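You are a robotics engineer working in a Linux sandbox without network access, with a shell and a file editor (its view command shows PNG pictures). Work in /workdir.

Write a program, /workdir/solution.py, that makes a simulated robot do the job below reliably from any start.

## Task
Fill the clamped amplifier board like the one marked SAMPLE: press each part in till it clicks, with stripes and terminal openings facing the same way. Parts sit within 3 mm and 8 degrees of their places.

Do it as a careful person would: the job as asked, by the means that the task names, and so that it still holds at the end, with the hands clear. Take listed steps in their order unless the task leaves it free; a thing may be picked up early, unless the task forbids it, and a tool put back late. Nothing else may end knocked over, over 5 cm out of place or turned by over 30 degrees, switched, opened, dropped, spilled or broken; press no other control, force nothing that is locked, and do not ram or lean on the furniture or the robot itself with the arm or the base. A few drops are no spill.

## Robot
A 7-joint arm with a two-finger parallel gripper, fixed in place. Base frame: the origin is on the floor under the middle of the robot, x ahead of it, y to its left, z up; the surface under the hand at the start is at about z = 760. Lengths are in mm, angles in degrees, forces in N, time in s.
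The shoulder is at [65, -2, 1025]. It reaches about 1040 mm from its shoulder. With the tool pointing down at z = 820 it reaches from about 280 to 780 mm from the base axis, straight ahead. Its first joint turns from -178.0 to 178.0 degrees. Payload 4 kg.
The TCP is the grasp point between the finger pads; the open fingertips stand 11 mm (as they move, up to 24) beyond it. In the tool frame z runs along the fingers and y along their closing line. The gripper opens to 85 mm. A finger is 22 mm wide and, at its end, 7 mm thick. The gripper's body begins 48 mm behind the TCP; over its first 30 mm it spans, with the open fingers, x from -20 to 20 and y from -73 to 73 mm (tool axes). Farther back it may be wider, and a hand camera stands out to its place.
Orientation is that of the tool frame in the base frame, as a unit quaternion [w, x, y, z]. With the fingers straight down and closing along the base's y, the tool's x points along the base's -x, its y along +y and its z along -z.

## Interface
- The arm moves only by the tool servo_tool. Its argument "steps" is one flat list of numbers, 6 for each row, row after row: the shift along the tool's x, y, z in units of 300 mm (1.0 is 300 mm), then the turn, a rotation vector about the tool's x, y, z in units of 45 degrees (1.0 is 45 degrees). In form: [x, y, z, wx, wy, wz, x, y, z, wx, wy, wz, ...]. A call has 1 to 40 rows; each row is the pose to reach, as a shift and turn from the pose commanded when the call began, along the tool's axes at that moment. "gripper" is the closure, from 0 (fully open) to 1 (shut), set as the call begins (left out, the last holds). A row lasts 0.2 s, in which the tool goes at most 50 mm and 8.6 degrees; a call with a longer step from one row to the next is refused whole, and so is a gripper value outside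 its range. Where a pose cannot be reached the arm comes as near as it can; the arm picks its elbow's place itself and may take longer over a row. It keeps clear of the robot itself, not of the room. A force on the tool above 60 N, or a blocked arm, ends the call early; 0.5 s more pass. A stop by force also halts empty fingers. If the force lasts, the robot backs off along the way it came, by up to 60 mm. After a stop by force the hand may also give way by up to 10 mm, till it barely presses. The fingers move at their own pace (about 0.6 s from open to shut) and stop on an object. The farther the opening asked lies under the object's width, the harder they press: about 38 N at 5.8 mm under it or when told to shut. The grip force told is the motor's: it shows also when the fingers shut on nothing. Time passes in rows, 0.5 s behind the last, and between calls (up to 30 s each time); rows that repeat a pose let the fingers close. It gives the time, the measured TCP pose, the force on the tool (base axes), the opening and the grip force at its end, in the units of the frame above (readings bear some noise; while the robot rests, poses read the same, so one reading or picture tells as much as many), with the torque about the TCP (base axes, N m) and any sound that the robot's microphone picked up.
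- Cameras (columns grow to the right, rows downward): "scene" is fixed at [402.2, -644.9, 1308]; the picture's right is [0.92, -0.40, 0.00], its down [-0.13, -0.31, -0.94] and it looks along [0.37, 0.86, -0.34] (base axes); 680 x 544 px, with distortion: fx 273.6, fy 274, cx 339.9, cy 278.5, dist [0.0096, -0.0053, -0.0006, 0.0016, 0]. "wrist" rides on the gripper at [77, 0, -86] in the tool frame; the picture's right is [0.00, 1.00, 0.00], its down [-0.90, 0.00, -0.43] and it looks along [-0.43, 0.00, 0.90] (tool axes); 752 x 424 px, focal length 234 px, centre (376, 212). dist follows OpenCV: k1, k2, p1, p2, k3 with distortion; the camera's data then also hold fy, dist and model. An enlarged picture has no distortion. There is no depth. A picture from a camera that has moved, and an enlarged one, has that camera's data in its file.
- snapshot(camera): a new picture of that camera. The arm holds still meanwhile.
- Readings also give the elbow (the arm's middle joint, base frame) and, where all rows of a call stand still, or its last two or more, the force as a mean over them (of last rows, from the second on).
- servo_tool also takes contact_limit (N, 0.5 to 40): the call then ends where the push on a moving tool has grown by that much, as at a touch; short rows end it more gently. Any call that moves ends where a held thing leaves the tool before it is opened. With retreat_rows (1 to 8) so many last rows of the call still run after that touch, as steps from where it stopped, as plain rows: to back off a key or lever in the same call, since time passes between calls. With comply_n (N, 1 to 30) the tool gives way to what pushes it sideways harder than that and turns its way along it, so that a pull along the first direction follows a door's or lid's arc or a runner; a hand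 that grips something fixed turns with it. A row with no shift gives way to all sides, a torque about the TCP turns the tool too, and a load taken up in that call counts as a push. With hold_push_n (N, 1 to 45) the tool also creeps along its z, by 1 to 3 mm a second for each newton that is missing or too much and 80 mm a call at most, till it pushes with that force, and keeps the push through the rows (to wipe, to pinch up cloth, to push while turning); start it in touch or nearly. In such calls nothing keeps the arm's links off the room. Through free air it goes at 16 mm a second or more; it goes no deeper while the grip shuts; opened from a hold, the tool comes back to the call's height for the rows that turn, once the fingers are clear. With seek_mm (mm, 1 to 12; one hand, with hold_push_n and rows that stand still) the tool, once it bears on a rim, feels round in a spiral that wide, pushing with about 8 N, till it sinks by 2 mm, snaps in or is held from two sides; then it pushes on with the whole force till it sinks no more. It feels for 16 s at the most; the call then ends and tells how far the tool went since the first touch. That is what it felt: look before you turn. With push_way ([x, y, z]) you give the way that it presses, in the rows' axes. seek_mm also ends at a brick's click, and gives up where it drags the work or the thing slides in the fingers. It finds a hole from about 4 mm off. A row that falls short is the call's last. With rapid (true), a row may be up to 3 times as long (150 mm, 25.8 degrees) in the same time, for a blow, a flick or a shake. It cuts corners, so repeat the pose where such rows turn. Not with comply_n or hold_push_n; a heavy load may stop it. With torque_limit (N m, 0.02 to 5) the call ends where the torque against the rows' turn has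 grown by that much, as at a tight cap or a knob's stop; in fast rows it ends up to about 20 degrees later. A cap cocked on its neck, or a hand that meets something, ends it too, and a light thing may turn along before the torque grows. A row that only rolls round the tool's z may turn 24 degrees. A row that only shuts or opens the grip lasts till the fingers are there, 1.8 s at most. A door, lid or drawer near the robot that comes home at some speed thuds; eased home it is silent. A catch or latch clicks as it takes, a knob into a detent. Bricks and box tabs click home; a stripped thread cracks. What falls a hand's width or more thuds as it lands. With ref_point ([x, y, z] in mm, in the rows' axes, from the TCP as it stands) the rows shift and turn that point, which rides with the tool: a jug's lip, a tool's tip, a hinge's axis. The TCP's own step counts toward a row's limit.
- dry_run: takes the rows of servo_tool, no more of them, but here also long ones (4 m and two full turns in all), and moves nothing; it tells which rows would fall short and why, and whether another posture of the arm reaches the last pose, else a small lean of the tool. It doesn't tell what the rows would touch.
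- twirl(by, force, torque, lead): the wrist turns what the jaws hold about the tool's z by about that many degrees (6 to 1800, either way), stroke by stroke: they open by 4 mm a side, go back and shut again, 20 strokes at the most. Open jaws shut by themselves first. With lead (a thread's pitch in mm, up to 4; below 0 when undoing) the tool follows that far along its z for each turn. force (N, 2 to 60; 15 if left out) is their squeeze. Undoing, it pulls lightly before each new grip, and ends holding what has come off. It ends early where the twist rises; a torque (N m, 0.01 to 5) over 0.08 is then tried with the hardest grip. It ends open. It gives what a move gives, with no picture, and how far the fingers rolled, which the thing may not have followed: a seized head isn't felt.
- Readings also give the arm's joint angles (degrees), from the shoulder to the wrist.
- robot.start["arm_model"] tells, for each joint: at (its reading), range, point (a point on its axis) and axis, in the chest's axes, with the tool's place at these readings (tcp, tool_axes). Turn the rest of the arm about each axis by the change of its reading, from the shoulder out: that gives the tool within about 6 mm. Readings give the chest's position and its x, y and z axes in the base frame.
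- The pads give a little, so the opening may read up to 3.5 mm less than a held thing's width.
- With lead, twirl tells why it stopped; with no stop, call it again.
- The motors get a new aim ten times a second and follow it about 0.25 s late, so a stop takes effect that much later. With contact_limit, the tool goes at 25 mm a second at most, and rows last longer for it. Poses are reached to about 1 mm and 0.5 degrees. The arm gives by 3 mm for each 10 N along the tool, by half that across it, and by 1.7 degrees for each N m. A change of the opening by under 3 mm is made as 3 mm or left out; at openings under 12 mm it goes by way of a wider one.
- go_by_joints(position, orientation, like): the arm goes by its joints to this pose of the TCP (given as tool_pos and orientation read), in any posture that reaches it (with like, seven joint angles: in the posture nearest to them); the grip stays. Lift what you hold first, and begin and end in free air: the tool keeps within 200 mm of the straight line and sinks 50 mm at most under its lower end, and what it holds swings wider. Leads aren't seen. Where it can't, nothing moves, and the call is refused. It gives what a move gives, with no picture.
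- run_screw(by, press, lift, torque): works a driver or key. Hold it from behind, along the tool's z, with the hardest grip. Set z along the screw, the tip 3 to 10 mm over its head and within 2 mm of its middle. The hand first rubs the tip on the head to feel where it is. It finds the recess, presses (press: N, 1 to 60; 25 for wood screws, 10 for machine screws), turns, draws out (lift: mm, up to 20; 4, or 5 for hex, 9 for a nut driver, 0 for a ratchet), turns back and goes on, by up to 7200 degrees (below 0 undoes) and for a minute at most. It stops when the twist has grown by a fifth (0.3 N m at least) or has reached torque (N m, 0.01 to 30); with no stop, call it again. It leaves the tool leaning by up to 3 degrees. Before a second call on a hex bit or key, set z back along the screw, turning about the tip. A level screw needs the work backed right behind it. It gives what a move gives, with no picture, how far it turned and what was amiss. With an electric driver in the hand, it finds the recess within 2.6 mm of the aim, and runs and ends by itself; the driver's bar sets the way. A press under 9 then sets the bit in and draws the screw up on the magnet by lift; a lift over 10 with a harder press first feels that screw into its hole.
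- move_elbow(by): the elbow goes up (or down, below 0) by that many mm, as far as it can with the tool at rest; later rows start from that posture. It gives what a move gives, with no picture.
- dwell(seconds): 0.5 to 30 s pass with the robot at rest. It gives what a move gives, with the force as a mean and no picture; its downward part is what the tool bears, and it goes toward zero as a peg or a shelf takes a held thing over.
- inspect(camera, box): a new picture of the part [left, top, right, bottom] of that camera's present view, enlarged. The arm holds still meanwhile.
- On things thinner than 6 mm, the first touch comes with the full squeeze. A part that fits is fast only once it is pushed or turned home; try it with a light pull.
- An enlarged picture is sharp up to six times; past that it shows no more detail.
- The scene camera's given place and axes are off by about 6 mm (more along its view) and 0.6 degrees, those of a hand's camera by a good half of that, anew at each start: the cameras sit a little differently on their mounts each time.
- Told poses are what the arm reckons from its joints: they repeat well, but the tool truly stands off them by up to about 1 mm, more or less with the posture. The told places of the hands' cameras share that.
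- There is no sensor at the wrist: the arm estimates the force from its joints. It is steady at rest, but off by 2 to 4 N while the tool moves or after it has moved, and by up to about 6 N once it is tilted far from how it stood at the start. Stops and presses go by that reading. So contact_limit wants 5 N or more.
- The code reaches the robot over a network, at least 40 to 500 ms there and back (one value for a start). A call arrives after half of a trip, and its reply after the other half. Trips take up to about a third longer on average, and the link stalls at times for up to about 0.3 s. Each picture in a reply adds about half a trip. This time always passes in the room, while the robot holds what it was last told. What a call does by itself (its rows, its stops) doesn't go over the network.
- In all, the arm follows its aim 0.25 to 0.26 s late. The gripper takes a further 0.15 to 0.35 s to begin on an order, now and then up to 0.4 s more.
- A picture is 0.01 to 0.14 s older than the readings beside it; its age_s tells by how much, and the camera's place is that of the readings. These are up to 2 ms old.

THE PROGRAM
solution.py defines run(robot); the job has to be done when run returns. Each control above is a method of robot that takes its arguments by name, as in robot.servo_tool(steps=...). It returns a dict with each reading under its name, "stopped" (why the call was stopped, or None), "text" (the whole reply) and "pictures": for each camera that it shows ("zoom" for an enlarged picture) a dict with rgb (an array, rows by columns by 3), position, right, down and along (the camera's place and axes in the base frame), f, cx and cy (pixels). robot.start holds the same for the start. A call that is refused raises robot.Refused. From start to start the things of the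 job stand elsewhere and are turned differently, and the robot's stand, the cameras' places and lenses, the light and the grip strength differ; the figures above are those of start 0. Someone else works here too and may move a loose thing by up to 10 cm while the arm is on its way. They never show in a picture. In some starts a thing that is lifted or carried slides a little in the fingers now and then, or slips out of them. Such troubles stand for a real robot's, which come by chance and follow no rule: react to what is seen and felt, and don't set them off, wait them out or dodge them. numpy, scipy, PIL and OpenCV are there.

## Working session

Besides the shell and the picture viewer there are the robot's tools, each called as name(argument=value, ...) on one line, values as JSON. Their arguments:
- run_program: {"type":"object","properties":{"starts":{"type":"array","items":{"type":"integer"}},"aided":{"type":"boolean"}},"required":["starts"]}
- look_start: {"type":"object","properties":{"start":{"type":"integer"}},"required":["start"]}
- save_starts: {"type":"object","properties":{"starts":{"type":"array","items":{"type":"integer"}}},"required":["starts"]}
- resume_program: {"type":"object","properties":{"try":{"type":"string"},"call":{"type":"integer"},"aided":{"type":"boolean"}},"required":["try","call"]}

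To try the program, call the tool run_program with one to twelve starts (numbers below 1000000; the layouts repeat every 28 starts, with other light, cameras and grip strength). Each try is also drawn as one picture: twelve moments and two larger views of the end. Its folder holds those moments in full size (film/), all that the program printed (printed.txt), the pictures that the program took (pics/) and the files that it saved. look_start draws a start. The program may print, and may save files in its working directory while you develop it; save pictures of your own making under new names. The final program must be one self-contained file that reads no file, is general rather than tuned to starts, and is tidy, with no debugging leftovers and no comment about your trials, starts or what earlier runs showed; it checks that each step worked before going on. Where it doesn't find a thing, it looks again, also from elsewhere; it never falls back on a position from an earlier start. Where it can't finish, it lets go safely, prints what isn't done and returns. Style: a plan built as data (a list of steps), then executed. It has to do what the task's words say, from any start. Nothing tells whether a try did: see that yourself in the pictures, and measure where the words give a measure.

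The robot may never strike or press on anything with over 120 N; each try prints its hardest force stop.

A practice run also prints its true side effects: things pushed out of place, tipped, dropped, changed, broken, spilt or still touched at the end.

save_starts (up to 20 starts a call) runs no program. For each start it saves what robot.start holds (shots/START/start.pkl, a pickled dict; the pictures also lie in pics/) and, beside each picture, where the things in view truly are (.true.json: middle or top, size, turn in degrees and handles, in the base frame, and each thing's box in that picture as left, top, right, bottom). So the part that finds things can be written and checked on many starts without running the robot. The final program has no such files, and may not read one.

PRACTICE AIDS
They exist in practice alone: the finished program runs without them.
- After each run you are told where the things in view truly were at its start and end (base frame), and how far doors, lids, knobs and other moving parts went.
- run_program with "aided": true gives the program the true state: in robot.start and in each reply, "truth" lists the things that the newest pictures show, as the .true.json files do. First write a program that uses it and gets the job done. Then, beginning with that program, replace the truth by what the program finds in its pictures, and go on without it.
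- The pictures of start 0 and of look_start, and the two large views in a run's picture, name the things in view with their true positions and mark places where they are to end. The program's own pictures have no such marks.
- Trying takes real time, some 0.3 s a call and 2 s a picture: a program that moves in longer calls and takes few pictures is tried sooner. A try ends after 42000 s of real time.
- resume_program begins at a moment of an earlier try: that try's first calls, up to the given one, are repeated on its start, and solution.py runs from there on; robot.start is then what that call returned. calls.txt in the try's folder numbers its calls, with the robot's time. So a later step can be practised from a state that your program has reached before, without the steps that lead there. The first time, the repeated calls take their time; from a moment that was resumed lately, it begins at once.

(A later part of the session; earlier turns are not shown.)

```bash
cd /workdir; sed -n 112,181p src/p2_camera.py; cat src/p3b_hand.py src/p4_fit.py
```

```text
    def slopes(self):
        """The strength of the picture's edges against its grain, and twice their normals' angle."""
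        smooth = blur(self.tone, max(0.7, 0.13 * self.zoom))
        across, down = cv2.Sobel(smooth, -1, 1, 0), cv2.Sobel(smooth, -1, 0, 1)
        xx, xy, yy = (across * across).sum(-1), (across * down).sum(-1), (down * down).sum(-1)
        size = np.sqrt(xx + yy)
        return size / (np.median(size[::3, ::3]) + 0.03 / max(1, 0.2 * self.zoom)), np.arctan2(2 * xy, xx - yy)

    @cached_property
    def edges(self):
        """Edge directions as double-angle vectors, spread widely and narrowly."""
        size, double = self.slopes
        pixels = np.indices(self.size).T + 0.5
        step = np.stack([np.cos(double / 2), np.sin(double / 2)], -1)
        ridge = (size > sample(size, pixels + step)) & (size >= sample(size, pixels - step))
        strength = ridge * ramp(size, 1.1, 3.5) * (self.backdrop != "hand")
        lines = (strength[..., None] * np.stack([np.cos(double), np.sin(double)], -1)).astype(np.float32)
        maps = []
        for sigma in (1.3 * self.zoom, max(1.0, 0.4 * self.zoom)):
            spread = blur(lines, sigma) * np.float32(2.5 * sigma)
            maps.append(spread / np.maximum(np.linalg.norm(spread, axis=-1, keepdims=True), 1))
        return maps

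    @cached_property
    def bluish(self):
        """How much bluer than the table round about a pixel is, from 0 to 1."""
        smooth = blur(self.rgb + 12, 0.9 * self.zoom)
        blue = np.log(smooth[..., 2] / smooth[..., 0])
        table = (np.abs(blue) < 0.16) & (smooth[..., 1] > 95) & (self.backdrop == "table")
        coded = np.clip(128 + 600 * np.where(table, blue, 0.02), 0, 255).astype(np.uint8)
        around = (cv2.medianBlur(coded, min(int(48 * self.zoom) | 1, 251)) - 128.0) / 600
        return ramp(blue - around, 0.01, 0.05)

    @cached_property
    def bare(self):
        """Where the bare foam shows, or the bare table: a wide, plain stretch that reaches the furniture."""
        smooth = blur(self.rgb, 1.5)
        walls = morph(self.slopes[0] > 1.9, cv2.MORPH_CLOSE, 2)
        count, labels = cv2.connectedComponents((~walls).astype(np.uint8), connectivity=4)
        table = (self.backdrop == "table") & ~walls
        gap = cv2.distanceTransform(np.isin(self.backdrop, ("table", "hand")).astype(np.uint8), cv2.DIST_L2, 3)
        area, border = (np.bincount(labels[mask], None, count) / self.zoom ** 2
                        for mask in (table, table & (gap < 12 * self.zoom)))
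        wide = (area > 600) & ((border > 150) | (area == area.max()))
        neutral = (smooth.max(-1) < 1.2 * smooth.min(-1)) & (smooth[..., 1] > 65)
        bare = (wide[labels] & ~walls & neutral & (self.bluish < 0.9)) | (pink(smooth) & (self.backdrop == "foam"))
        return ~morph(morph(~bare, cv2.MORPH_OPEN, min(2.2 * self.zoom, 9)), cv2.MORPH_ERODE, 2)

    @cached_property
    def paints(self):
        """For each paint: 1 where it stands out from the backdrop, 0 where it tells nothing, -1 where it is absent."""
        hue, saturation, value = cv2.split(cv2.cvtColor(blur(self.rgb, 0.8), cv2.COLOR_RGB2HSV))
        vivid = ramp(saturation, 0.24, 0.4) * ramp(value, 15, 35)
        match = {name: vivid * ramp(np.abs(wrap(hue - middle)), 1.4 * width, 0.8 * width)
                 for name, (middle, width) in HUES.items()}
        neutral = ramp(saturation, 0.36, 0.2) * ~pink(self.rgb)
        match["dark"] = ramp(value, 125, 85) * ramp(saturation * value, 45, 25)
        match["metal"] = neutral * ramp(value, 35, 65)
        match["grey"] = match["metal"] * self.bluish
        match["white"] = match["pin"] = neutral * ramp(value, 70, 130)
        match["any"] = 1 - vivid * ramp(value, 60, 100) * ~pink(self.rgb)
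        maps = []
        for name in PAINTS:
            news = np.where(self.backdrop == name, 0.15, 1.0)
            if name not in HUES:
                news = np.where(self.backdrop == "dark", np.minimum(news, 0.5), news)
                news = np.where(self.bare, 0.5 if name == "grey" else -0.3, news)
            news = {"any": 0.3 + 0.4 * news, "pin": 0}.get(name, news)
            maps.append(match[name] * (1 + news) - 1)
        return np.stack(maps, -1).astype(np.float32)


# ---------------------------------------------------------------- the hand's shape

FINGER = 11.0
PAD = 34.0


def tip_reach(opening):
    """How far the fingertips stand beyond the TCP."""
    return np.sqrt(57.15 ** 2 - (opening / 2 - 6) ** 2) - 34.2


def finger_blocks(opening):
    """Corners of the blocks that make up both fingers, in the tool frame."""
    half, tip = opening / 2, tip_reach(opening)
    blocks = [([-FINGER, half, tip - 38], [FINGER, half + 7, tip]),
              ([-8, half + 7, tip - 40], [8, half + 13, tip - 7]),
              ([-15, max(0, half - 10), -50], [15, half + 29, tip - 38])]
    return [(np.multiply(low, [1, side, 1]), np.multiply(high, [1, side, 1])) for low, high in blocks for side in (-1, 1)]


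def palm_blocks(opening):
    """Corners of the blocks that make up the hand's body, its camera and the wrist."""
    side = max(opening / 2 + 52, 50)
    return [([-21, -side, -80], [21, side, -46]), ([-40, -45, -135], [40, 45, -74]),
            ([-54, -25, -115], [-28, 25, -76]), ([40, -17, -114], [90, 17, -77]), ([60, -17, -114], [98, 17, -92]),
            ([-48, -48, -165], [80, 48, -128]), ([-50, -50, -340], [50, 50, -160])]


def hand_boxes(tool, opening):
    return [Box(tool, low, high, "hand") for low, high in finger_blocks(opening) + palm_blocks(opening)[:1]]


def surface(blocks, pitch):
    """Points on the blocks' faces, each followed by its face's normal."""
    rows = []
    for low, high in blocks:
        low, high = np.minimum(low, high), np.maximum(low, high)
        lines = [np.linspace(a, b, int(np.ceil((b - a) / pitch)) + 1) for a, b in zip(low, high)]
        for axis, (side, level) in product(range(3), ((-1, low), (1, high))):
            face = np.meshgrid(*lines[:axis], level[axis], *lines[axis + 1:])
            points = np.stack(face, -1).reshape(-1, 3)
            rows.append(np.hstack([points, np.tile(side * np.eye(3)[axis], (len(points), 1))]))
    return np.vstack(rows)


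@cache
def hand_surfaces(opening):
    """The surfaces of the fingers' ends, and of the rest of the hand."""
    blocks = finger_blocks(opening)
    return surface(blocks[:4], 2.0), surface(blocks[4:] + palm_blocks(opening), 12.0)


def undersides(R, opening):
    """Points of both surfaces that face down when the tool has these axes, from the TCP."""
    return [rows[rows[:, 3:] @ R[2] < -0.05, :3] @ R.T for rows in hand_surfaces(round(opening))]


# ---------------------------------------------------------------- fitting shapes to pictures


def edge_sight(edges, facing):
    """Which edge samples show, and which lie on the outline; facing gives cosines with the way to the camera."""
    first, second = facing(edges[:, 6:9]), facing(edges[:, 9:12])
    outline = first * second < 0
    shown = np.where(edges[:, 12] == OUTLINE, outline, np.maximum(first, second) > 0.12 * ~outline)
    return shown & (facing(edges[:, 14:17]) > edges[:, 17]), outline


def edge_offsets(view, edges, pose, reach):
    """Finds the picture's edges near a shape's own: points, picture normals, offsets in mm and weights."""
    way = unit(pose.inv() @ view.pose.p - edges[:, :3])
    shown, outline = edge_sight(edges, lambda columns: (way * columns).sum(1))
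    points = pose @ edges[:, :3]
    uv = view.project(points)
    along = view.project(points + edges[:, 3:6] @ pose.R.T) - uv
    scale = view.scale(pose.p)
    shown &= view.inside(uv, reach * scale + 3) & ~view.hidden(points) & (np.hypot(*along.T) > 0.25 * scale)
    points, uv, along = points[shown], uv[shown], unit(along[shown])
    normal = along[:, ::-1] * [1, -1]
    step = max(0.5, reach * scale / 10)
    offsets = np.arange(-12, 13) * step
    spots = uv[:, None] + offsets[:, None] * normal[:, None]
    profile = sum(sample(view.tone, spots + side * along[:, None]) for side in (-0.3 * scale, 0, 0.3 * scale)) / 3
    gap = max(1, int(round(1.0 / step)))
    slope = np.zeros(profile.shape[:2])
    slope[:, gap:-gap] = np.linalg.norm(profile[:, 2 * gap:] - profile[:, :-2 * gap], axis=-1)
    peak = (slope > np.roll(slope, 1, 1)) & (slope >= np.roll(slope, -1, 1))
    peak[:, :gap + 1] = peak[:, -gap - 1:] = False
    worth = peak * slope / (slope + 0.15) * np.exp(-(offsets / scale / reach) ** 2)
    best = worth.argmax(1).clip(1, len(offsets) - 2)
    before, here, after = (slope[np.arange(len(best)), best + k] for k in (-1, 0, 1))
    found = offsets[best] + step * (0.5 * (before - after) / np.minimum(before - 2 * here + after, -1e-6)).clip(-1, 1)
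    weight = edges[shown, 13] * np.where(outline[shown], 1.0, 0.6)
    return points, normal, found / scale, weight, (worth.max(1) > 0) * here ** 2 / (here ** 2 + 0.07 ** 2)


def refine(shape, pose, views, slack=(3, 3, 3, 15, 15, 15), axes=np.eye(3), pivot=Z * 0, reaches=(1.5, 1, 0.7, 0.5, 0.5)):
    """Pulls a shape onto the edges in the pictures; slack is the doubt in its shifts and turns along the axes.

    Returns the pose and the share of its edges that were found.
    """
    start, stiffness, share = pose, np.kron(np.eye(2), axes.T) / np.array(slack, float)[:, None], 0.0
    for reach in reaches:
        centre = pose @ pivot
        rows = [stiffness]
        sides = [stiffness @ np.r_[start @ pivot - centre, rotvec(start.R @ pose.R.T)]]
        found = total = 1e-6
        for view in views:
            points, normal, offset, weight, strength = edge_offsets(view, shape.edges, pose, reach)
            base = view.project(points)
            slopes = np.stack([((view.project(points + 0.1 * axis) - base) * normal).sum(1) for axis in np.eye(3)], 1)
            slopes /= 0.1 * view.scale(pose.p)
            trust = strength / (1 + (offset / (0.4 * reach)) ** 2)
            root = np.sqrt(weight * trust / 4) / (0.4 * reach)
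            rows.append(root[:, None] * np.hstack([slopes, np.radians(np.cross(points - centre, slopes))]))
            sides.append(root * offset)
            found += (weight * strength * np.exp(-(offset / 0.6) ** 2)).sum()
            total += weight.sum()
        step = np.linalg.lstsq(np.vstack(rows), np.concatenate(sides), rcond=None)[0]
        pose, share = Pose(centre, pose.R).nudged(step) @ Pose(-pivot), found / total * (total > 1)
    return pose, share


def rate(shape, R, p, views, narrow=False):
    """How well a shape explains the pictures in each of many poses.

    Returns the evidence, for comparing these poses, and the match, which is near 1 for a true find.
    """
    skin, edges = shape.skin, shape.edges
    R, paint = R.astype(np.float32), skin[:, 7].astype(int)
    sums = np.zeros((6, len(R)))
    for view in views:
        axes = view.pose.R.T.astype(np.float32) @ R
        origin = ((p - view.pose.p) @ view.pose.R).astype(np.float32)
        way = -unit(((origin + axes @ skin[:, :3].mean(0))[:, None] @ axes)[:, 0])

        def pixels(pose, point):
            x, y, z = ((axes[:, k] @ point.T + origin[:, k, None])[pose] for k in range(3))
            x, y = x / z, y / z
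            u, v = (x * view.f + view.centre[0]).astype(int), (y * view.f + view.centre[1]).astype(int)
            within = (u >= 0) & (u < view.size[0]) & (v >= 0) & (v < view.size[1])
            index = (v * view.size[0] + u) * within
            return x, y, index, within & (view.depth.ravel()[index] > z - 2.5)

        facing = way @ skin[:, 3:6].T
        which = np.nonzero(facing > 0.15)
        _, _, index, shown = pixels(which, skin[:, :3])
        weight = facing[which] * skin[which[1], 6]
        value = view.paints.reshape(-1, len(PAINTS))[index, paint[which[1]]]
        sums[:3] += [np.bincount(which[0], weight * term, len(R)) for term in (shown * value, shown, 1)]

        which = np.nonzero(edge_sight(edges, lambda columns: way @ columns.T)[0])
        x, y, index, shown = pixels(which, edges[:, :3])
        along_x, along_y, along_z = ((axes[:, k] @ edges[:, 3:6].T)[which] for k in range(3))
        du, dv = along_x - x * along_z, along_y - y * along_z
        length = np.hypot(du, dv) + 1e-6
        cos, sin = view.edges[narrow].reshape(-1, 2)[index].T
        value = np.maximum(((dv * dv - du * du) * cos - 2 * du * dv * sin) / length ** 2, -0.2)
        weight = edges[which[1], 13] * np.minimum(length, 1)
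        sums[3:] += [np.bincount(which[0], weight * term, len(R)) for term in (shown * value, shown, 1)]
    painted, seen_area, area, lined, seen_length, length = sums + 1e-6
    evidence = (painted * 0.15 + lined - 0.25 * seen_length) / len(views)
    return evidence, 0.4 * painted / (0.75 * seen_area + 0.25 * area) + 0.8 * lined / (0.75 * seen_length + 0.25 * length)


def judge(kind, poses, views):
    """Evidence and match for each of a few poses of a part."""
    return rate(kind.fine, np.array([pose.R for pose in poses]), np.array([pose.p for pose in poses]), views, True)


def fit_in_hand(kind, hold, view):
    """How a part sits between the fingers, given how it was taken; also returns the match."""
    taken = view.tool @ hold
    side, axis, centre = view.tool.R[:, 1], taken.R[:, 2], taken @ kind.middle
    axes = np.column_stack([unit(np.cross(side, axis)), side, unit(axis - side * (axis @ side))])
    x, z, turn = np.reshape(np.meshgrid(range(-8, 9, 2), range(-8, 9, 2), range(-21, 22, 7)), (3, -1))
    R = about(side, turn) @ taken.R
    p = centre + np.outer(x, axes[:, 0]) + np.outer(z, axes[:, 2]) - R @ kind.middle
    slid = rate(kind.rough, R, p, [view])[0].argmax()
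    rolling = kind.round and kind.pin and (kind.keyed or angle(view.pose.p - centre, axis) > 48)
    fits = []
    for pose in (taken, Pose(p[slid], R[slid])):
        for _ in range(2):
            if rolling:
                rolls = [pose @ Pose(R=about(Z, roll)) for roll in range(0, 360, 6)]
                pose = rolls[judge(kind, rolls, [view])[0].argmax()]
            slack = (1, 0.3, 1, 0.5, 3, 10 if rolling else 0.3)
            pose = refine(kind.fine, pose, [view], slack, axes, kind.middle)[0]
        fits.append(pose)
    evidence, match = judge(kind, fits, [view])
    best = int(evidence[1] > evidence[0] + 0.2 * abs(evidence[0]))
    return view.tool.inv() @ fits[best], match[best]
```

```bash
cd /workdir; cat src/p5_bench.py src/p5b_setup.py
```

```text
# ---------------------------------------------------------------- the bench and the parts on it

BOARD_LEVEL, FOAM_LEVEL, PLATE_LEVEL = 21.6, 14.0, 5.0
BOARD_SIZE, FOAM_SIZE = (210.0, 140.0), (236.0, 173.0)
SURE, LIKELY = 0.62, 0.3


class Relief:
    """Heights of things on a 1 mm grid that lies along the board's axes."""

    CORNER, SIZE = np.array([-480, -400]), np.array([1240, 860])

    def __init__(self, frame, heights):
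        self.frame, self.heights = frame, np.full(self.SIZE[::-1], heights, np.float32)

    def copy(self):
        return Relief(self.frame, self.heights)

    def cells(self, points):
        flat = (points[..., :2] - self.frame.p[:2]) @ self.frame.R[:2, :2] - self.CORNER
        return np.clip(np.round(flat).astype(int), 0, self.SIZE - 1)

    def at(self, points):
        cells = self.cells(points)
        return self.heights[cells[..., 1], cells[..., 0]]

    def add_block(self, block):
        cover = np.zeros(self.heights.shape, np.uint8)
        cv2.fillConvexPoly(cover, cv2.convexHull(self.cells(block.corners()).astype(np.int32)), 1)
        np.maximum(self.heights, block.top(), out=self.heights, where=cover > 0)

    def add_points(self, points):
        for shift in rectangle(0.8, 0.8):
            cells = self.cells(points + shift)
            np.maximum.at(self.heights, (cells[:, 1], cells[:, 0]), points[:, 2])

    def add_part(self, part):
        self.add_points(part.pose @ part.kind.points)

    def grown(self, radius):
        """With all things wider by that many mm, or narrower."""
        return Relief(self.frame, (cv2.dilate if radius > 0 else cv2.erode)(self.heights, disc(abs(radius))))


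class Part:
    """A part as last seen; `origin` tells who put it there: None, or the name of the move."""

    def __init__(self, kind, pose, score=1.0, origin=None):
        self.kind, self.pose, self.score, self.origin = kind, pose, score, origin
        self.centre, self.box = pose @ kind.middle, Box(pose, kind.low, kind.high)
        self.upright = pose.R[2, 2] > 0.9

    def overlaps(self, other):
        return min(self.box.distance(other.centre), other.box.distance(self.centre)) < 1.5


class Bench:
    """What is known of the furniture round the board."""

    def __init__(self, board, foam, edge):
        self.board, self.table = board, board.p[2] - BOARD_LEVEL
        self.base = board.at_height(self.table)
        self.foam = foam.at_height(self.table + FOAM_LEVEL)
        self.edge = edge
        half = np.array(FOAM_SIZE) / 2
        self.blocks = [Box(self.base, [-700, edge, -30], [900, 600, 0], "table"),
                       Box(self.foam, [*-half, -FOAM_LEVEL], [*half, 0], "foam"),
                       Box(self.base, [-118, -95, 0], [118, 73, PLATE_LEVEL], "dark"),
                       Box(self.base, [-113, -50, 0], [113, 50, BOARD_LEVEL - 0.3], "dark"),
                       Box(self.base, [-100, -65, 0], [100, 65, BOARD_LEVEL - 0.3], "dark"),
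                       Box(board, [-105, -70, -1.6], [105, 70, 0], "red")]
        self.relief = Relief(board, self.table)
        for block in self.blocks[1:]:
            self.relief.add_block(block)
        self.support = self.relief.grown(-2)
        self.pots = [Box(board @ Pose([x, y, 0]), [-r, -r, 0], [r, r, top], "metal")
                     for x, y in ((56, -40), (88, -40)) for r, top in ((7, 9), (3, 20.5))]

    def on_foam(self, point):
        return (np.abs((self.foam.inv() @ point)[:2]) < np.divide(FOAM_SIZE, 2)).all()

    def drop(self, kind, R, centres):
        """Origins of a part that is let down onto the furniture with these axes over these points."""
        hull = (kind.cloud - kind.middle) @ np.swapaxes(R, 1, 2) + centres[:, None]
        gaps = self.support.at(hull) - hull[..., 2]
        sunk = (R[:, 2, 2] > 0.9) & (self.support.at(centres) > self.table + 10)
        gaps[:, kind.cloud[:, 2] < 0] -= 99 * sunk[:, None]
        return centres + gaps.max(1)[:, None] * Z - R @ kind.middle

    def spots(self, kind, views, low, high):
        """Places between two corners of the board's frame where the part's main paint shows, best first."""
        points = self.base @ (np.stack(np.meshgrid(*map(np.arange, low, high, (2, 2))), -1) @ np.eye(2, 3))
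        points[..., 2] = self.support.at(points) + kind.depth * 0.65
        votes = count = 0
        for view in views:
            shown = view.shows(points)
            paint = blur(view.paints[..., PAINTS.index(kind.paint)].clip(0, 1), 0.25 * kind.depth * view.zoom)
            votes, count = votes + shown * sample(paint, view.project(points)), count + shown
        votes = votes / (count + 0.5)
        peaks = (votes == ndimage.maximum_filter(votes, int(kind.depth / 2) | 3)) & (votes > 0.08)
        return points[peaks][np.argsort(-votes[peaks])][:30]

    def guesses(self, kind, spot, views):
        """Scores, axes and origins of the likeliest ways in which the part may rest near a spot."""
        rests = kind.rests()
        if self.support.at(spot) < self.table + 10 and kind.pin:
            rests = rests[rests[:, 2, 2] < 0.9]
        R = (about(Z, np.arange(0, 360, 20))[:, None] @ rests).reshape(-1, 3, 3)
        shifts = np.vstack([circle(0.2 * kind.width, 4), np.zeros(3)])
        R, centres = R.repeat(len(shifts), 0), np.tile(spot + shifts, (len(R), 1))
        p = self.drop(kind, R, centres)
        scores = rate(kind.rough, R, p, views)[0]
        chosen = []
        for index in np.argsort(-scores)[:150]:
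            if all(np.trace(R[index].T @ R[other]) < 2.2 for other in chosen) and len(chosen) < 6:
                chosen.append(index)
        return scores[chosen], R[chosen], p[chosen]

    def climb(self, kind, R, p, views, count=60):
        """Improves several poses at once by random steps; returns the best part."""
        rng = np.random.default_rng(0)
        for size in (1.0, 0.8, 0.6, 0.45, 0.3, 0.2):
            noise = rng.normal(size=(len(R), count, 6)) * size
            noise[:, :count // 2, 2:4] = noise[:, 0] = 0
            leaning = rot((noise[..., 2:5] * [16, 16, 12]).reshape(-1, 3))
            rolled = about(Z, noise[..., 5].ravel() * 25 * kind.round)
            axes = leaning @ R.repeat(count, 0) @ rolled
            centres = (p + R @ kind.middle).repeat(count, 0) + noise[..., :2].reshape(-1, 2) @ np.eye(2, 3) * 3
            origins = self.drop(kind, axes, centres)
            scores = rate(kind.rough, axes, origins, views, size < 0.5)[0].reshape(len(R), count)
            best = scores.argmax(1) + count * np.arange(len(R))
            best = best[np.argsort(-scores.max(1))][:6 if size > 0.7 else 3]
            R, p = axes[best], origins[best]
        return self.polish(kind, [Pose(*pair) for pair in zip(p, R)], views)

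    def settled(self, kind, pose):
        """The nearest pose in which the part rests flat."""
        up = pose.R[2]
        if kind.round and abs(up[2]) < 0.7:
            down = unit(up * [1, 1, 0])
        else:
            down = np.sign(up) * (np.abs(up) == np.abs(up).max())
        R = rot(shortest_turn(pose.R @ down, Z)) @ pose.R
        return Pose(self.drop(kind, R[None], (pose @ kind.middle)[None])[0], R)

    def polish(self, kind, poses, views):
        """Fits the poses and their look-alikes to the edges; returns the best as a part."""
        def best(options):
            R, p = np.array([pose.R for pose in options]), np.array([pose.p for pose in options])
            evidence, match = rate(kind.fine, R, p, views, True)
            afloat = np.abs(self.drop(kind, R, p + R @ kind.middle) - p)[:, 2]
            askew = np.array([angle_between(pose, self.settled(kind, pose)) for pose in options])
            doubt = 0.3 * ramp(afloat, 1, 5) + 0.06 * ramp(askew, 0.5, 3) + 0.04 * (R[:, 2, 2] < -0.7)
            index = (evidence - doubt * np.abs(evidence)).argmax()
            return options[index], match[index] - doubt[index]

        def fits(pose):
            flat = self.settled(kind, pose)
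            rolling = kind.round and abs(flat.R[2, 2]) < 0.5
            axes = about(Z, heading(flat.R[:, 2]))
            return [refine(kind.fine, pose, views, pivot=kind.middle)[0],
                    refine(kind.fine, flat, views, (3, 3, 0.1, 15 if rolling else 0.01, 0.01, 15), axes, kind.middle)[0]]
        pose, _ = best(poses + [fit for pose in poses for fit in fits(pose)])
        twin, _ = best([pose @ twin for twin in kind.twins])
        pose, score = best([pose, twin, *fits(twin)])
        return Part(kind, pose, score)

    def find(self, wanted, views, low, high, known=()):
        """All that looks like one of the wanted kinds between two corners of the board's frame, best first."""
        found = []
        for kind in (kind for kind in KINDS if kind in wanted):
            leads, mine, count = [], [], wanted.count(kind)
            for spot in self.spots(kind, views, low, high):
                near = nearest(views, spot)
                if len(near) > 1 and all(part.box.distance(spot) > 1 for part in [*known, *found] if part.score > SURE):
                    leads.append((near, *self.guesses(kind, spot, near)))
            leads.sort(key=lambda lead: -lead[1][0])
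            for near, scores, R, p in leads:
                sure = [part for part in mine if part.score > SURE]
                if len(sure) >= count and scores[0] < 0.85 * leads[count - 1][1][0]:
                    break
                if not any(map(Part(kind, Pose(p[0], R[0])).overlaps, sure)):
                    part = self.climb(kind, R, p, near)
                    if not any(part.overlaps(other) and other.score > part.score for other in mine):
                        mine = [other for other in mine if not part.overlaps(other)] + [part]
            found += mine
        return sorted((part for part in found if part.score > LIKELY), key=lambda part: -part.score)


def nearest(views, spot):
    """The pictures that show a spot largest."""
    return sorted((view for view in views if view.shows(spot, 15)), key=lambda view: -view.scale(spot))[:5]


# ---------------------------------------------------------------- finding the furniture

TABLE_GUESS = 760.0


def outline(width, depth):
    shape = Shape(4.0)
    shape.mark(rectangle(width, depth), Z)
    return shape.finish()


def white_balance(view):
    """Gains that make the bright, pale table neutral."""
    colours = blur(view.raw.astype(np.float32), 2).reshape(-1, 3)
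    pale = colours[(colours.min(1) > 0.8 * colours.max(1)) & (colours.max(1) < 245)]
    table = np.median(pale[pale[:, 1] >= np.percentile(pale[:, 1], 70)], 0)
    return table[1] / table


def slabs(view, colour, z, size):
    """Poses of the level slabs of about that size whose colour shows in the picture, x along their length."""
    grid = Pose([-1100, -1100, z]) @ (2.0 * np.indices((1100, 1100)).T @ np.eye(2, 3))
    ahead = (grid - view.pose.p) @ view.pose.R[:, 2] > 10
    mask = colour(sample(blur(view.rgb, 0.7), view.project(grid))) & ahead
    mask = morph(morph(mask, cv2.MORPH_CLOSE, 6), cv2.MORPH_OPEN, 3)
    found = []
    for contour in cv2.findContours(mask.astype(np.uint8), cv2.RETR_EXTERNAL, cv2.CHAIN_APPROX_NONE)[0]:
        middle, sides, turn = cv2.minAreaRect(contour)
        if np.abs(2 * np.sort(sides)[::-1] / size - 1).max() < 0.2 and cv2.contourArea(contour) > 0.5 * np.prod(sides):
            found.append(Pose([*(2 * np.array(middle) - 1100), z], about(Z, turn + 90 * (sides[0] < sides[1]))))
    return found


def facing_along(pose, way):
    """The slab's pose, turned half round if its x points against that way."""
    return pose if pose.R[:, 0] @ way > 0 else pose @ Pose(R=about(Z, 180))


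def match_holes(view, board):
    """Pixels of the board's holes in a picture, and the holes' numbers."""
    scale, red = view.scale(board.p), view.rgb[..., 0]
    around = cv2.morphologyEx(red, cv2.MORPH_CLOSE, np.ones((int(5 * scale) | 1,) * 2))
    _, _, stats, centres = cv2.connectedComponentsWithStats((red < 0.5 * around).astype(np.uint8))
    area = stats[:, 4] / scale ** 2
    pixels = centres[(area > 3) & (area < 30) & (stats[:, 4] > 0.4 * stats[:, 2] * stats[:, 3])
                     & view.inside(centres, 4 * scale)] + 0.5
    spots = board.inv() @ view.ground(pixels, board.p[2])
    pairs = np.zeros(0, int)
    for turn, stretch in product(np.arange(-5, 6), (0.97, 1, 1.03)):
        shifts = (HOLES - stretch * (spots @ about(Z, turn))[:, None]).reshape(-1, 3)
        near = np.flatnonzero(np.abs(shifts).max(1) < 20)
        if len(near):
            group = max(cKDTree(shifts[near]).query_ball_point(shifts[near], 1.5), key=len)
            pairs = max(pairs, near[group], key=len)
    spot, hole = np.divmod(pairs, len(HOLES))
    return pixels[spot], hole


def calibrate(views, board):
    """How the camera really sits on its mount, and the board's pose, from pictures of the board's holes."""
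    matches = [(view, *match_holes(view, board)) for view in views]
    matches = [match for match in matches if len(match[2]) >= 12]
    if len(matches) < 5:
        raise Trouble("the board's holes are not to be seen")

    def poses(x):
        return Pose().nudged(x[:6]), board.nudged(np.r_[x[6:9], 0, 0, x[9]])

    def misfit(x):
        correction, placed = poses(x)
        terms = [x[:6] / [4, 4, 4, 0.5, 0.5, 0.5]]
        for (view, pixels, holes), slip in zip(matches, x[10:].reshape(-1, 6)):
            seen = view.project(placed @ HOLES[holes], view.tool.nudged(slip) @ MOUNT @ correction)
            terms += [(seen - pixels).ravel() / view.scale(placed.p) / 0.15, slip / [0.3, 0.3, 0.3, 0.05, 0.05, 0.05]]
        return np.concatenate(terms)
    return poses(least_squares(misfit, np.zeros(10 + 6 * len(matches)), loss="soft_l1").x)


def table_edge(board, views):
    """Where the table ends in front, as y in the board's frame."""
    ys = np.arange(-115, -260, -1.0)
    points = board @ np.stack(np.broadcast_arrays(np.arange(150, 400, 5.0), ys[:, None], -BOARD_LEVEL), -1)
    light = np.max([sample(view.rgb[..., 1], view.project(points)) * view.shows(points) for view in views], 0)
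    light = np.median(light, axis=1)
    return ys[np.argmax(np.r_[light[:-1] < 0.6 * np.percentile(light[:25], 70), True])]


def find_slots(view, foam):
    """The open slots in the foam, as their middles and lengths."""
    step = 0.25
    xs, ys = (np.arange(6 - size / 2, size / 2 - 6, step) for size in FOAM_SIZE)
    points = foam @ np.stack(np.broadcast_arrays(xs, ys[:, None], 0), -1)
    top = sample(view.rgb, view.project(points))
    red, clear = top[..., 0], view.shows(points, 4)
    around = cv2.morphologyEx(red, cv2.MORPH_CLOSE, np.ones((29, 1)))
    _, _, stats, centres = cv2.connectedComponentsWithStats(((red < 0.68 * around) & clear).astype(np.uint8))
    slots = []
    for (left, upper, length, width, area), centre in zip(stats[1:], centres[1:]):
        window = np.s_[max(upper - 10, 0):upper + width + 10, max(left - 10, 0):left + length + 10]
        rim = np.ones(red[window].shape, bool)
        rim[5:-5, 5:-5] = False
        if 7 < length * step < 32 and 2 < area / length * step < 4.2 and width * step < 5 \
                and (pink(top[window]) & clear[window])[rim].mean() > 0.93:
            slots.append((foam @ [xs[0] + centre[0] * step, ys[0] + centre[1] * step, 0], length * step))
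    return slots


def foam_came_along(before, after, point):
    """Whether the foam's mottling round a point kept its place in the picture while the hand rose."""
    points = point + (np.indices((70, 70)).reshape(2, -1).T - 35.0) @ np.eye(2, 3)
    then, now = before.project(points), after.project(points)

    def detail(view, uv):
        green = np.log(view.rgb[..., 1] + 12)
        foam = morph(pink(blur(view.rgb, 2)) & (view.backdrop != "hand"), cv2.MORPH_ERODE, 8).astype(np.float32)
        wide = blur(green * foam, 3 * view.zoom) / (blur(foam, 3 * view.zoom) + 1e-3)
        return sample((blur(green, 0.5 * view.zoom) - wide).clip(-0.03, 0.03) * foam, uv)
    first = unit(detail(before, then))
    return first @ unit(detail(after, then)) > max(first @ unit(detail(after, now)), 0.3)


def locate_sample(views, rough):
    """The sample's pose, from where its relays and film capacitors show and then from its outline."""
    marks = [(place.at.p + kind.height * Z, PAINTS.index(kind.paint))
             for place in PLACES for kind in place.kinds if kind in (RELAY, FILM)]
    turns = np.add.outer((0, 180), np.arange(-6, 7, 2)).ravel()
    shifts = (np.indices((41, 41)).reshape(2, -1).T * 2.0 - 40) @ np.eye(2, 3)
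    votes = 0
    for view, (mark, paint) in product(views, marks):
        points = rough @ (shifts[:, None] + about(Z, turns) @ mark)
        votes = votes + sample(blur(view.paints[..., paint].clip(0, 1), 4 * view.zoom), view.project(points))
    shift, turn = np.unravel_index(votes.argmax(), votes.shape)
    pose = rough @ Pose(shifts[shift], about(Z, turns[turn]))
    return refine(outline(*BOARD_SIZE), pose, views, (5, 5, 0.01, 0.01, 0.01, 3), reaches=(5, 3, 1.5, 1))[0]


def read_sample(views, frame):
    """For each place: how well the best kind of part matches the sample, that kind, and its seat on the board."""
    result = []
    for place in PLACES:
        options = []
        for kind, turn in product(place.kinds, (0, 180) if place.kinds[0].keyed else (0,)):
            seat = place.at @ Pose(R=about(Z, turn))
            pose = refine(kind.fine, frame @ seat, views, (1.5, 1.5, 1, 0.01, 0.01, 0.01))[0]
            evidence, match = judge(kind, [pose], views)
            options.append((evidence[0], match[0], kind, seat))
        result.append(max(options, key=lambda option: option[0])[1:])
    return result


def clutter_relief(bench, views, parts):
    """All space behind and beside the foam that the pictures do not show to be empty."""
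    step, ceiling = 3, 150
    xs, ys, zs = np.arange(-330, 700, step), np.arange(bench.edge + 8, 400, step), np.arange(2, ceiling, 5.0)
    grid = bench.base @ np.stack(np.broadcast_arrays(xs, ys[:, None], 0.0), -1)
    beyond = bench.foam.inv() @ grid - [*np.divide(FOAM_SIZE, 2), 0]
    doubtful = (beyond[..., :2].max(-1) > 6) & ((ys[:, None] > 80) | (xs > 150))
    columns = np.nonzero(doubtful)
    voxels = grid[columns][:, None] + zs[:, None] * Z
    needed = np.tile(np.where(zs < 40, 2, 1), (len(voxels), 1))
    for view in views:
        left = np.nonzero(needed > 0)
        uv = view.project(voxels[left])
        u, v = np.clip(uv, 0, view.size - 1).astype(int).T
        needed[left] -= view.inside(uv) & view.bare[v, u] & (view.backdrop[v, u] != "hand")
    for part in parts:
        near = np.linalg.norm(voxels[:, 0] - part.centre, axis=1) < 60
        needed[near] *= part.box.distance(voxels[near] * [1, 1, 0] + part.centre * Z) > 5
    heights = np.zeros(doubtful.shape, np.float32)
    heights[columns] = (np.cumprod(needed > 0, axis=1) * (zs + 4)).max(1)
    heights = cv2.morphologyEx(heights, cv2.MORPH_OPEN, np.ones((2, 2)))
    heights[heights > ceiling - 5] = 260
    relief = Relief(bench.board, bench.table)
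    relief.add_points(grid.reshape(-1, 3) + heights.reshape(-1, 1) * Z)
    relief.heights = cv2.morphologyEx(relief.heights, cv2.MORPH_CLOSE, np.ones((step, step)))
    return relief
```

```bash
cd /workdir; cat src/p6_eyes.py src/p7_plan.py
```

```text
# ---------------------------------------------------------------- looking

TRAVEL = 105.0


class Hand:
    """The arm with its camera, moving over the bench."""

    def __init__(self, robot):
        self.robot, self.arm = robot, Arm(robot)
        self.correction, self.balance = Pose(), 1.0
        self.bench = self.obstacles = None
        self.table = TABLE_GUESS

    def picture(self, target, half):
        """A picture from where the camera is, enlarged to `half` mm round the target."""
        local = (self.arm.pose @ MOUNT @ self.correction).inv() @ target
        size = np.array([WIDTH, HEIGHT])
        reach = np.round(size / 2 * np.clip(half * FOCAL / max(local[2], 1) / (HEIGHT / 2), 1 / 6, 1))
        middle = np.round(np.clip(local[:2] / max(local[2], 1) * FOCAL + size / 2, reach, size - reach))
        box = np.r_[middle - reach, middle + reach].astype(int).tolist()
        view = View(self.robot.inspect(camera="wrist", box=box)["pictures"]["zoom"], self.correction, self.balance)
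        self.arm.adjust(view.tool)
        furniture = self.bench.blocks + self.bench.pots if self.bench else []
        return view.furnish(furniture + hand_boxes(view.tool, self.arm.opening), target)

    def clear(self, tool, opening=85.0, gap=8.0):
        """Whether the hand keeps that far above all obstacles."""
        points = np.vstack(undersides(tool.R, opening)) + tool.p
        return self.obstacles is None or (points[:, 2] - self.obstacles.at(points)).min() > gap

    def travel(self, goal, **options):
        """Goes up, over and down to the goal."""
        here = self.arm.aim
        for height in self.table + TRAVEL + np.array([0, 30, 70, 120]):
            over = [pose.at_height(max(height, pose.p[2])) for pose in (here, goal)]
            if all(self.clear(pose, self.arm.opening, 15) for pose in blend(*over)[:-1]):
                break
        legs = [pose for pose, end in zip(over, (here, goal)) if pose.p[2] > end.p[2] + 1]
        self.arm.move(*legs, goal, **options)

    def viewpoint(self, target, eye):
        """A tool pose that shows the target from about there, with little turning."""
        outward = unit(eye * [1, 1, 0])
        present = swing_twist(self.arm.aim.R)[1]
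        for retreat in range(0, 200, 20):
            spot = eye + retreat * (0.5 * Z - outward)
            options = []
            for turn, lean, nod in product(range(-180, 180, 30), (0, 15, 30), (0, 15, -15)):
                R = about(np.cross(outward, Z), lean) @ tool_axes(present + turn, nod)
                tool = Pose(spot - R @ MOUNT.p, R)
                x, y, z = (tool @ MOUNT).inv() @ target
                if z > 0 and abs(x) < 1.05 * z and -0.68 * z < y < 0.02 * z:
                    options.append((abs(turn) + 2 * lean + 2 * abs(nod), tool))
            for _, tool in sorted(options, key=lambda option: option[0])[:25]:
                if tool.p[2] > self.table + 80 and self.clear(tool, gap=20) and self.arm.kinematics.margin(tool) > 8:
                    return tool
        raise Trouble("a place is out of the camera's reach")

    def look(self, target, eye, half):
        goal = self.viewpoint(target, eye)
        if all(self.clear(pose, gap=15) for pose in blend(self.arm.aim, goal)):
            self.arm.move(goal, gripper=0.0)
        else:
            self.travel(goal, gripper=0.0)
        return self.picture(target, half)

    def aim_camera(self, eye, turn, lean, roll=0.0):
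        """Takes the camera to a point, turned by `turn` from the side away from the robot."""
        R = tool_axes(heading(eye) + 180 + turn, lean) @ about(X, roll)
        goal = Pose(eye - R @ MOUNT.p, R)
        if self.arm.kinematics.margin(goal) < 4:
            return False
        self.arm.move(goal, gripper=0.0)
        return True

    def overview(self):
        """Rough poses of the foam, the board beside it and the sample, from high above."""
        for turn, reach in product((0, -30, 30, -70, 70, -110, 110), (540, 440)):
            azimuth = heading(self.robot.start["tool_pos"]) + turn
            if not self.aim_camera(about(Z, azimuth) @ [reach, 0, self.table + 440], 0, 35):
                continue
            picture = self.robot.snapshot(camera="wrist")["pictures"]["wrist"]
            self.balance = white_balance(View(picture))
            view = View(picture, balance=self.balance)
            foams = slabs(view, pink, self.table + FOAM_LEVEL, FOAM_SIZE)
            boards = slabs(view, crimson, self.table + BOARD_LEVEL, BOARD_SIZE)
            if foams and len(boards) > 1:
                board, model = sorted(boards, key=lambda pose: np.linalg.norm(pose.p - foams[0].p))[:2]
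                return [facing_along(pose, foams[0].p - board.p) for pose in (foams[0], board, model)]
        raise Trouble("the foam and the two boards are not to be seen")

    def learn_bench(self):
        """Measures the camera's mount and the furniture; returns the sample's rough pose."""
        foam, board, model = self.overview()
        views = []
        for turn, lean, roll in ((90, 0, 0), (70, 25, -20), (0, 0, 0), (0, 40, 0), (-20, 20, 25), (-90, 0, 0),
                                 (-90, 45, 0), (-110, -15, 0), (-160, 0, 0)):
            R = tool_axes(heading(board.p) + 180 + turn, lean) @ about(X, roll)
            if self.aim_camera(board.p - 215 * R @ about(Y, -8) @ Z, turn, lean, roll):
                views.append(self.picture(board.p, 105))
        self.correction, board = calibrate(views, board)
        self.table = board.p[2] - BOARD_LEVEL
        self.bench = Bench(board, foam, -300)
        views = [self.look(foam @ [0, y, 0], foam @ [x, y, 240], 125) for x, y in ((-40, -90), (40, -20))]
        self.bench = Bench(board, self.fit_foam(views, (12, 6, 3, 1.5, 1)), table_edge(board, views))
        self.obstacles = Relief(board, self.table + 60)
        return model.at_height(board.p[2])

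    def fit_foam(self, views, reaches):
        return refine(outline(*FOAM_SIZE), self.bench.foam, views, (20, 20, 0.01, 0.01, 0.01, 5), reaches=reaches)[0]

    def look_over(self, board):
        """Pictures of a board with parts on it, from above and from both sides."""
        eyes = ((-45, [-45, 10, 220]), (45, [45, 10, 220]), (45, [70, -125, 180]), (-45, [-30, -125, 180]))
        return [self.look(board @ [x, 0, 10], board @ eye, 75) for x, eye in eyes]

    def survey(self, wide):
        """Pictures of all the table round the foam; a wide survey takes in more, and from other places."""
        foam, views = self.bench.foam, []
        xs, ys = ((-340, -225, -110, 0, 115, 230), (-150, -50, 50, 150)) if wide else ((-270, -160, -50, 65, 180), (-120, 0, 120))
        for row, y in enumerate(ys):
            for x in xs[::1 - 2 * (row % 2)]:
                views.append(self.look(foam @ [0.9 * x, 0.8 * y + 10, -10], foam @ [x, y, 225], 130))
        return views


# ---------------------------------------------------------------- planning moves

CLEARANCES = [(4.0, 6), (3.0, 3), (2.0, 2), (1.5, 1), (1.5, 0)]  # play of each jaw, berth round other things
SKIM, HEADROOM = 0.8, 5.0  # least gap under the fingers, and under the rest of the hand
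TURNING = (45, 50, 55, 60, 64)


class Move:
    """One way to shift a part: 'insert', 'stand' or 'lay' it, so that its direction `up` points up.

    The fingers lean by one of `leans` when they take it and may reach `overhang` mm below its new underside.
    `targets` gives the poses in which it may end; grips of less merit than `least` are not used.
    """

    def __init__(self, name, up, leans, overhang, targets, least=-np.inf):
        self.name, self.up, self.leans, self.overhang = name, up, leans, overhang
        self.targets, self.least = targets, least


class Grip:
    """A way to take a part: the tool's pose, the opening before, the width held, and how good that is."""

    def __init__(self, tool, opening, width, merit):
        self.tool, self.opening, self.width, self.merit = tool, opening, width, merit


def release_gap(kind, target, tool, width):
    """How far above its target a part has to be let go for the fingers to stay off the ground."""
    lowest = tool.p[2] + undersides(tool.R, width)[0][:, 2].min()
    return max((target @ kind.body)[:, 2].min() + SKIM - lowest, 0)


def closing_ways(part, move):
    """Nearly level directions for the jaws, each with a penalty."""
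    R, level = part.pose.R, circle(1, 24)[:12]
    if not part.kind.round:
        own = list(R.T)
    elif abs(R[2, 2]) < 0.9:
        own = [R[:, 2], unit(np.cross(R[:, 2], Z))]
    else:
        own = list(level @ R.T)
    ways = [(way, 0.25 * abs(way @ R[:, 2]) + 0.4 * abs(way @ R[:, 0]) * (move.name == "insert" and part.kind.pin > 0))
            for way in own if abs(way[2]) < 0.35 and abs(way @ R @ move.up) < 0.1]
    if move.name == "lay" and (R @ move.up)[2] > 0.7:
        askew = [(way, np.degrees(np.arccos(min(np.abs(np.dot(own, way)).max(), 1)))) for way in level]
        ways += [(way, 0.3 + 0.005 * off) for way, off in askew if off > 6]
    return ways


def grips(part, move, relief, play, handicap):
    """The best grip for each direction of the jaws and each lean."""
    points, up = part.pose @ part.kind.points, part.pose.R @ move.up
    underside, found = (part.pose @ part.kind.body @ up).min(), []
    slides, lifts = np.arange(-22, 22.1, 2 if move.name == "lay" else 0.5), np.array([0, 1, 2, 3, 4, 6, 9, 13, 18])
    for way, penalty in closing_ways(part, move):
        along = points @ way
        width = np.ptp(along)
        opening = max(width + 2 * play, 12.5)
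        middle = part.centre + way * (along.min() + width / 2 - part.centre @ way)
        faces = [face[::len(face) // 90 + 1]
                 for face in (points[along < along.min() + 0.2], points[along > along.max() - 0.2])]
        for side, lean in product((way, -way), move.leans):
            down = unit(side * side[2] - Z)
            R = np.column_stack([np.cross(side, down), side, down]) @ about(Y, lean)
            if R[:, 2] @ up > -0.42:
                continue
            tip = tip_reach(width)
            spots = middle - tip * R[:, 2] + slides[:, None] * unit(np.cross(side, Z))
            fingers, palm = (np.vstack(pair) for pair in zip(undersides(R, opening), undersides(R, width)))
            rise = np.max([(relief.at(spots[:, None] + hand) + gap - spots[:, 2:] - hand[:, 2]).max(1)
                           for hand, gap in ((fingers, SKIM), (palm, HEADROOM))], 0)
            spots = (spots[:, None] + np.add.outer(rise, lifts)[..., None] * -down).reshape(-1, 3)
            bites = [np.minimum(tip - (face @ R[:, 2] - spots @ R[:, 2:]), FINGER - np.abs(face @ R[:, 0] - spots @ R[:, :1]))
                     for face in faces]
            share = np.min([ramp(bite, 0, 3).mean(1) * (bite.max(1) > 1.8) for bite in bites], 0)
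            overhang = underside - spots @ up - min((rows[:, :3] @ (up @ R)).min() for rows in hand_surfaces(round(width)))
            intrusion = tip + spots @ R[:, 2] - (points @ R[:, 2]).min()
            merit = np.sqrt(share) - 0.04 * np.maximum(overhang + SKIM, 0) - 0.003 * np.abs(slides).repeat(len(lifts))
            merit[(share < 0.08) | (overhang > move.overhang) | (intrusion > PAD + 1)] = -np.inf
            best = merit.argmax()
            if merit[best] > -np.inf:
                slant = abs(lean) + angle(R[:, 2], -up)
                found.append(Grip(Pose(spots[best], R), opening, width, merit[best] - penalty - handicap - 0.003 * slant))
    return found


class Planner:
    """Chooses how a part is taken and where it is put next."""

    def __init__(self, kinematics, bench, relief, slots=(), shunned=()):
        self.kinematics, self.bench, self.slots, self.shunned = kinematics, bench, slots, shunned
        self.reliefs = {berth: relief.grown(berth) for _, berth in CLEARANCES}

    def reachable(self, tool):
        return self.kinematics.margin(tool, tool.at_height(max(self.bench.table + TRAVEL, tool.p[2] + 30))) > 4

    def free_spots(self):
        """Points on the foam with room round them, clear of the slots and near its middle."""
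        spots = self.bench.foam @ (np.stack(np.meshgrid(np.arange(-72, 73, 12), np.arange(-48, 49, 4)), -1).reshape(-1, 2)
                                   @ np.eye(2, 3))
        room = sum(self.reliefs[6].at(spots[:, None] + circle(radius, 24)).max(1) < spots[:, 2] + 1
                   for radius in range(0, 50, 10))
        gap = np.min([np.linalg.norm(spots - middle, axis=1) for middle, _ in self.slots] + [np.full(len(spots), 22)], 0)
        return spots[np.argsort(0.04 * np.linalg.norm(spots - self.bench.foam.p, axis=1) - 10 * room - gap)]

    def standing(self, kind):
        """Poses in which the part can stand on the foam, with its pins in a slot."""
        foam = self.bench.foam
        if not kind.pin:
            return [Pose(spot, about(Z, yaw)) for spot in self.free_spots()[:60:20] for yaw in range(0, 360, 30)]
        spare = [(length - kind.spacing - kind.pin_width, middle) for middle, length in self.slots]
        spare.sort(key=lambda slot: 0.03 * np.linalg.norm(slot[1] - foam.p) - min(slot[0], 4))
        return [Pose(middle, foam.R @ about(Z, turn)) for play, middle in spare if play > 0 for turn in (0, 180)]

    def lying(self, part, up):
        """Poses in which the part lies on the foam with that direction up and its pins away from the robot."""
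        kind, R = part.kind, rot(shortest_turn(up, Z))
        for spot, turn in product(self.free_spots()[:60:20], (25, -25, 50, -50, 0, 80, -80, 110, -110, 150, -150)):
            turned = about(Z, heading(spot) + turn - heading(-R[:, 2])) @ R
            yield Pose(self.bench.drop(kind, turned[None], spot[None])[0], turned)

    def moves(self, part, seat=None):
        """What can be done with the part as it is, best first."""
        kind, bench = part.kind, self.bench
        up = bench.settled(kind, part.pose).R[2]
        stand = cache(lambda: self.standing(kind))
        if part.upright and kind is CHOKE and not part.origin:
            return [Move("stand", Z, (-30,), -3, stand)]
        if part.upright:
            turns = (0,) if kind.keyed else range(0, 360, 180 if kind.pin else 30)
            seats = [bench.board @ seat @ Pose(R=about(Z, turn)) for turn in turns]
            return [Move("insert", Z, (0,) if kind.pin else (0, 15, -15), -3, lambda: seats, 0.3),
                    Move("stand", Z, (0, 15, -15, 30, 45), -3 if kind.pin else -0.5, stand)]
        fetch = Move("lay", up, (0, 15, -15, 30, -30, 45, 60), -0.3, partial(self.lying, part, up))
        if up[2] < -0.9:
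            return [Move("lay", side, (-45, -35, -28, 45, 55), 0.5, partial(self.lying, part, side), -0.1)
                    for side in (circle(1, 8) if kind.round else (Y, -Y))] + [fetch]
        turn = Move("stand", Z, TURNING, 2.2 if kind.pin else 0.3, stand, -0.3 if part.origin else 0.2)
        return [turn, fetch] if (part.pose.R @ up)[2] > 0.99 else [fetch]

    def has_room(self, tool, opening, berth):
        fingers, palm = (points + tool.p for points in undersides(tool.R, opening))
        relief = self.reliefs[berth]
        return (fingers[:, 2] - relief.at(fingers)).min() > 0 and (palm[:, 2] - relief.at(palm)).min() > HEADROOM - 1

    def fits(self, kind, move, width, hold, target):
        """Whether the hand and the part have room at the target, and the arm gets there."""
        tool, body, on_board = target @ hold.inv(), target @ kind.body, move.name == "insert"
        gap = release_gap(kind, target, tool, width)
        return (gap <= max(move.overhang + 1.5, 0) and self.has_room(tool.shifted(gap * Z), width + 8, 2 if on_board else 3)
                and (on_board or (body[:, 2] - self.reliefs[3].at(body)).min() > -1) and self.reachable(tool))

    def target(self, kind, move, width, hold):
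        """Where a part that is held like that can go; if it is laid down, then so that it can be stood up from there."""
        for target in move.targets():
            if self.fits(kind, move, width, hold, target):
                laid = Part(kind, target, origin="lay")
                if move.name != "lay" or abs(target.R[2, 2]) > 0.5 or self.attempt(laid, self.moves(laid)[0], CLEARANCES[:1]):
                    return target
        return None

    def attempt(self, part, move, clearances):
        found = [grip for rank, (play, berth) in enumerate(clearances)
                 for grip in grips(part, move, self.reliefs[berth], play, 0.1 * rank) if grip.merit > move.least]
        for grip in sorted(found, key=lambda grip: -grip.merit):
            tried = any(angle_between(grip.tool, tool) < 12 and np.linalg.norm(grip.tool.p - tool.p) < 12
                        for tool in self.shunned)
            if not tried and self.reachable(grip.tool):
                target = self.target(part.kind, move, grip.width, grip.tool.inv() @ part.pose)
                if target:
                    return move, grip, target
        return None

    def plan(self, part, seat):
        """The next move for the part, with its grip and its target."""
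        for move in self.moves(part, seat):
            found = self.attempt(part, move, CLEARANCES)
            if found:
                return found
        raise Trouble(f"there is no room to take the {part.kind.name}")
```

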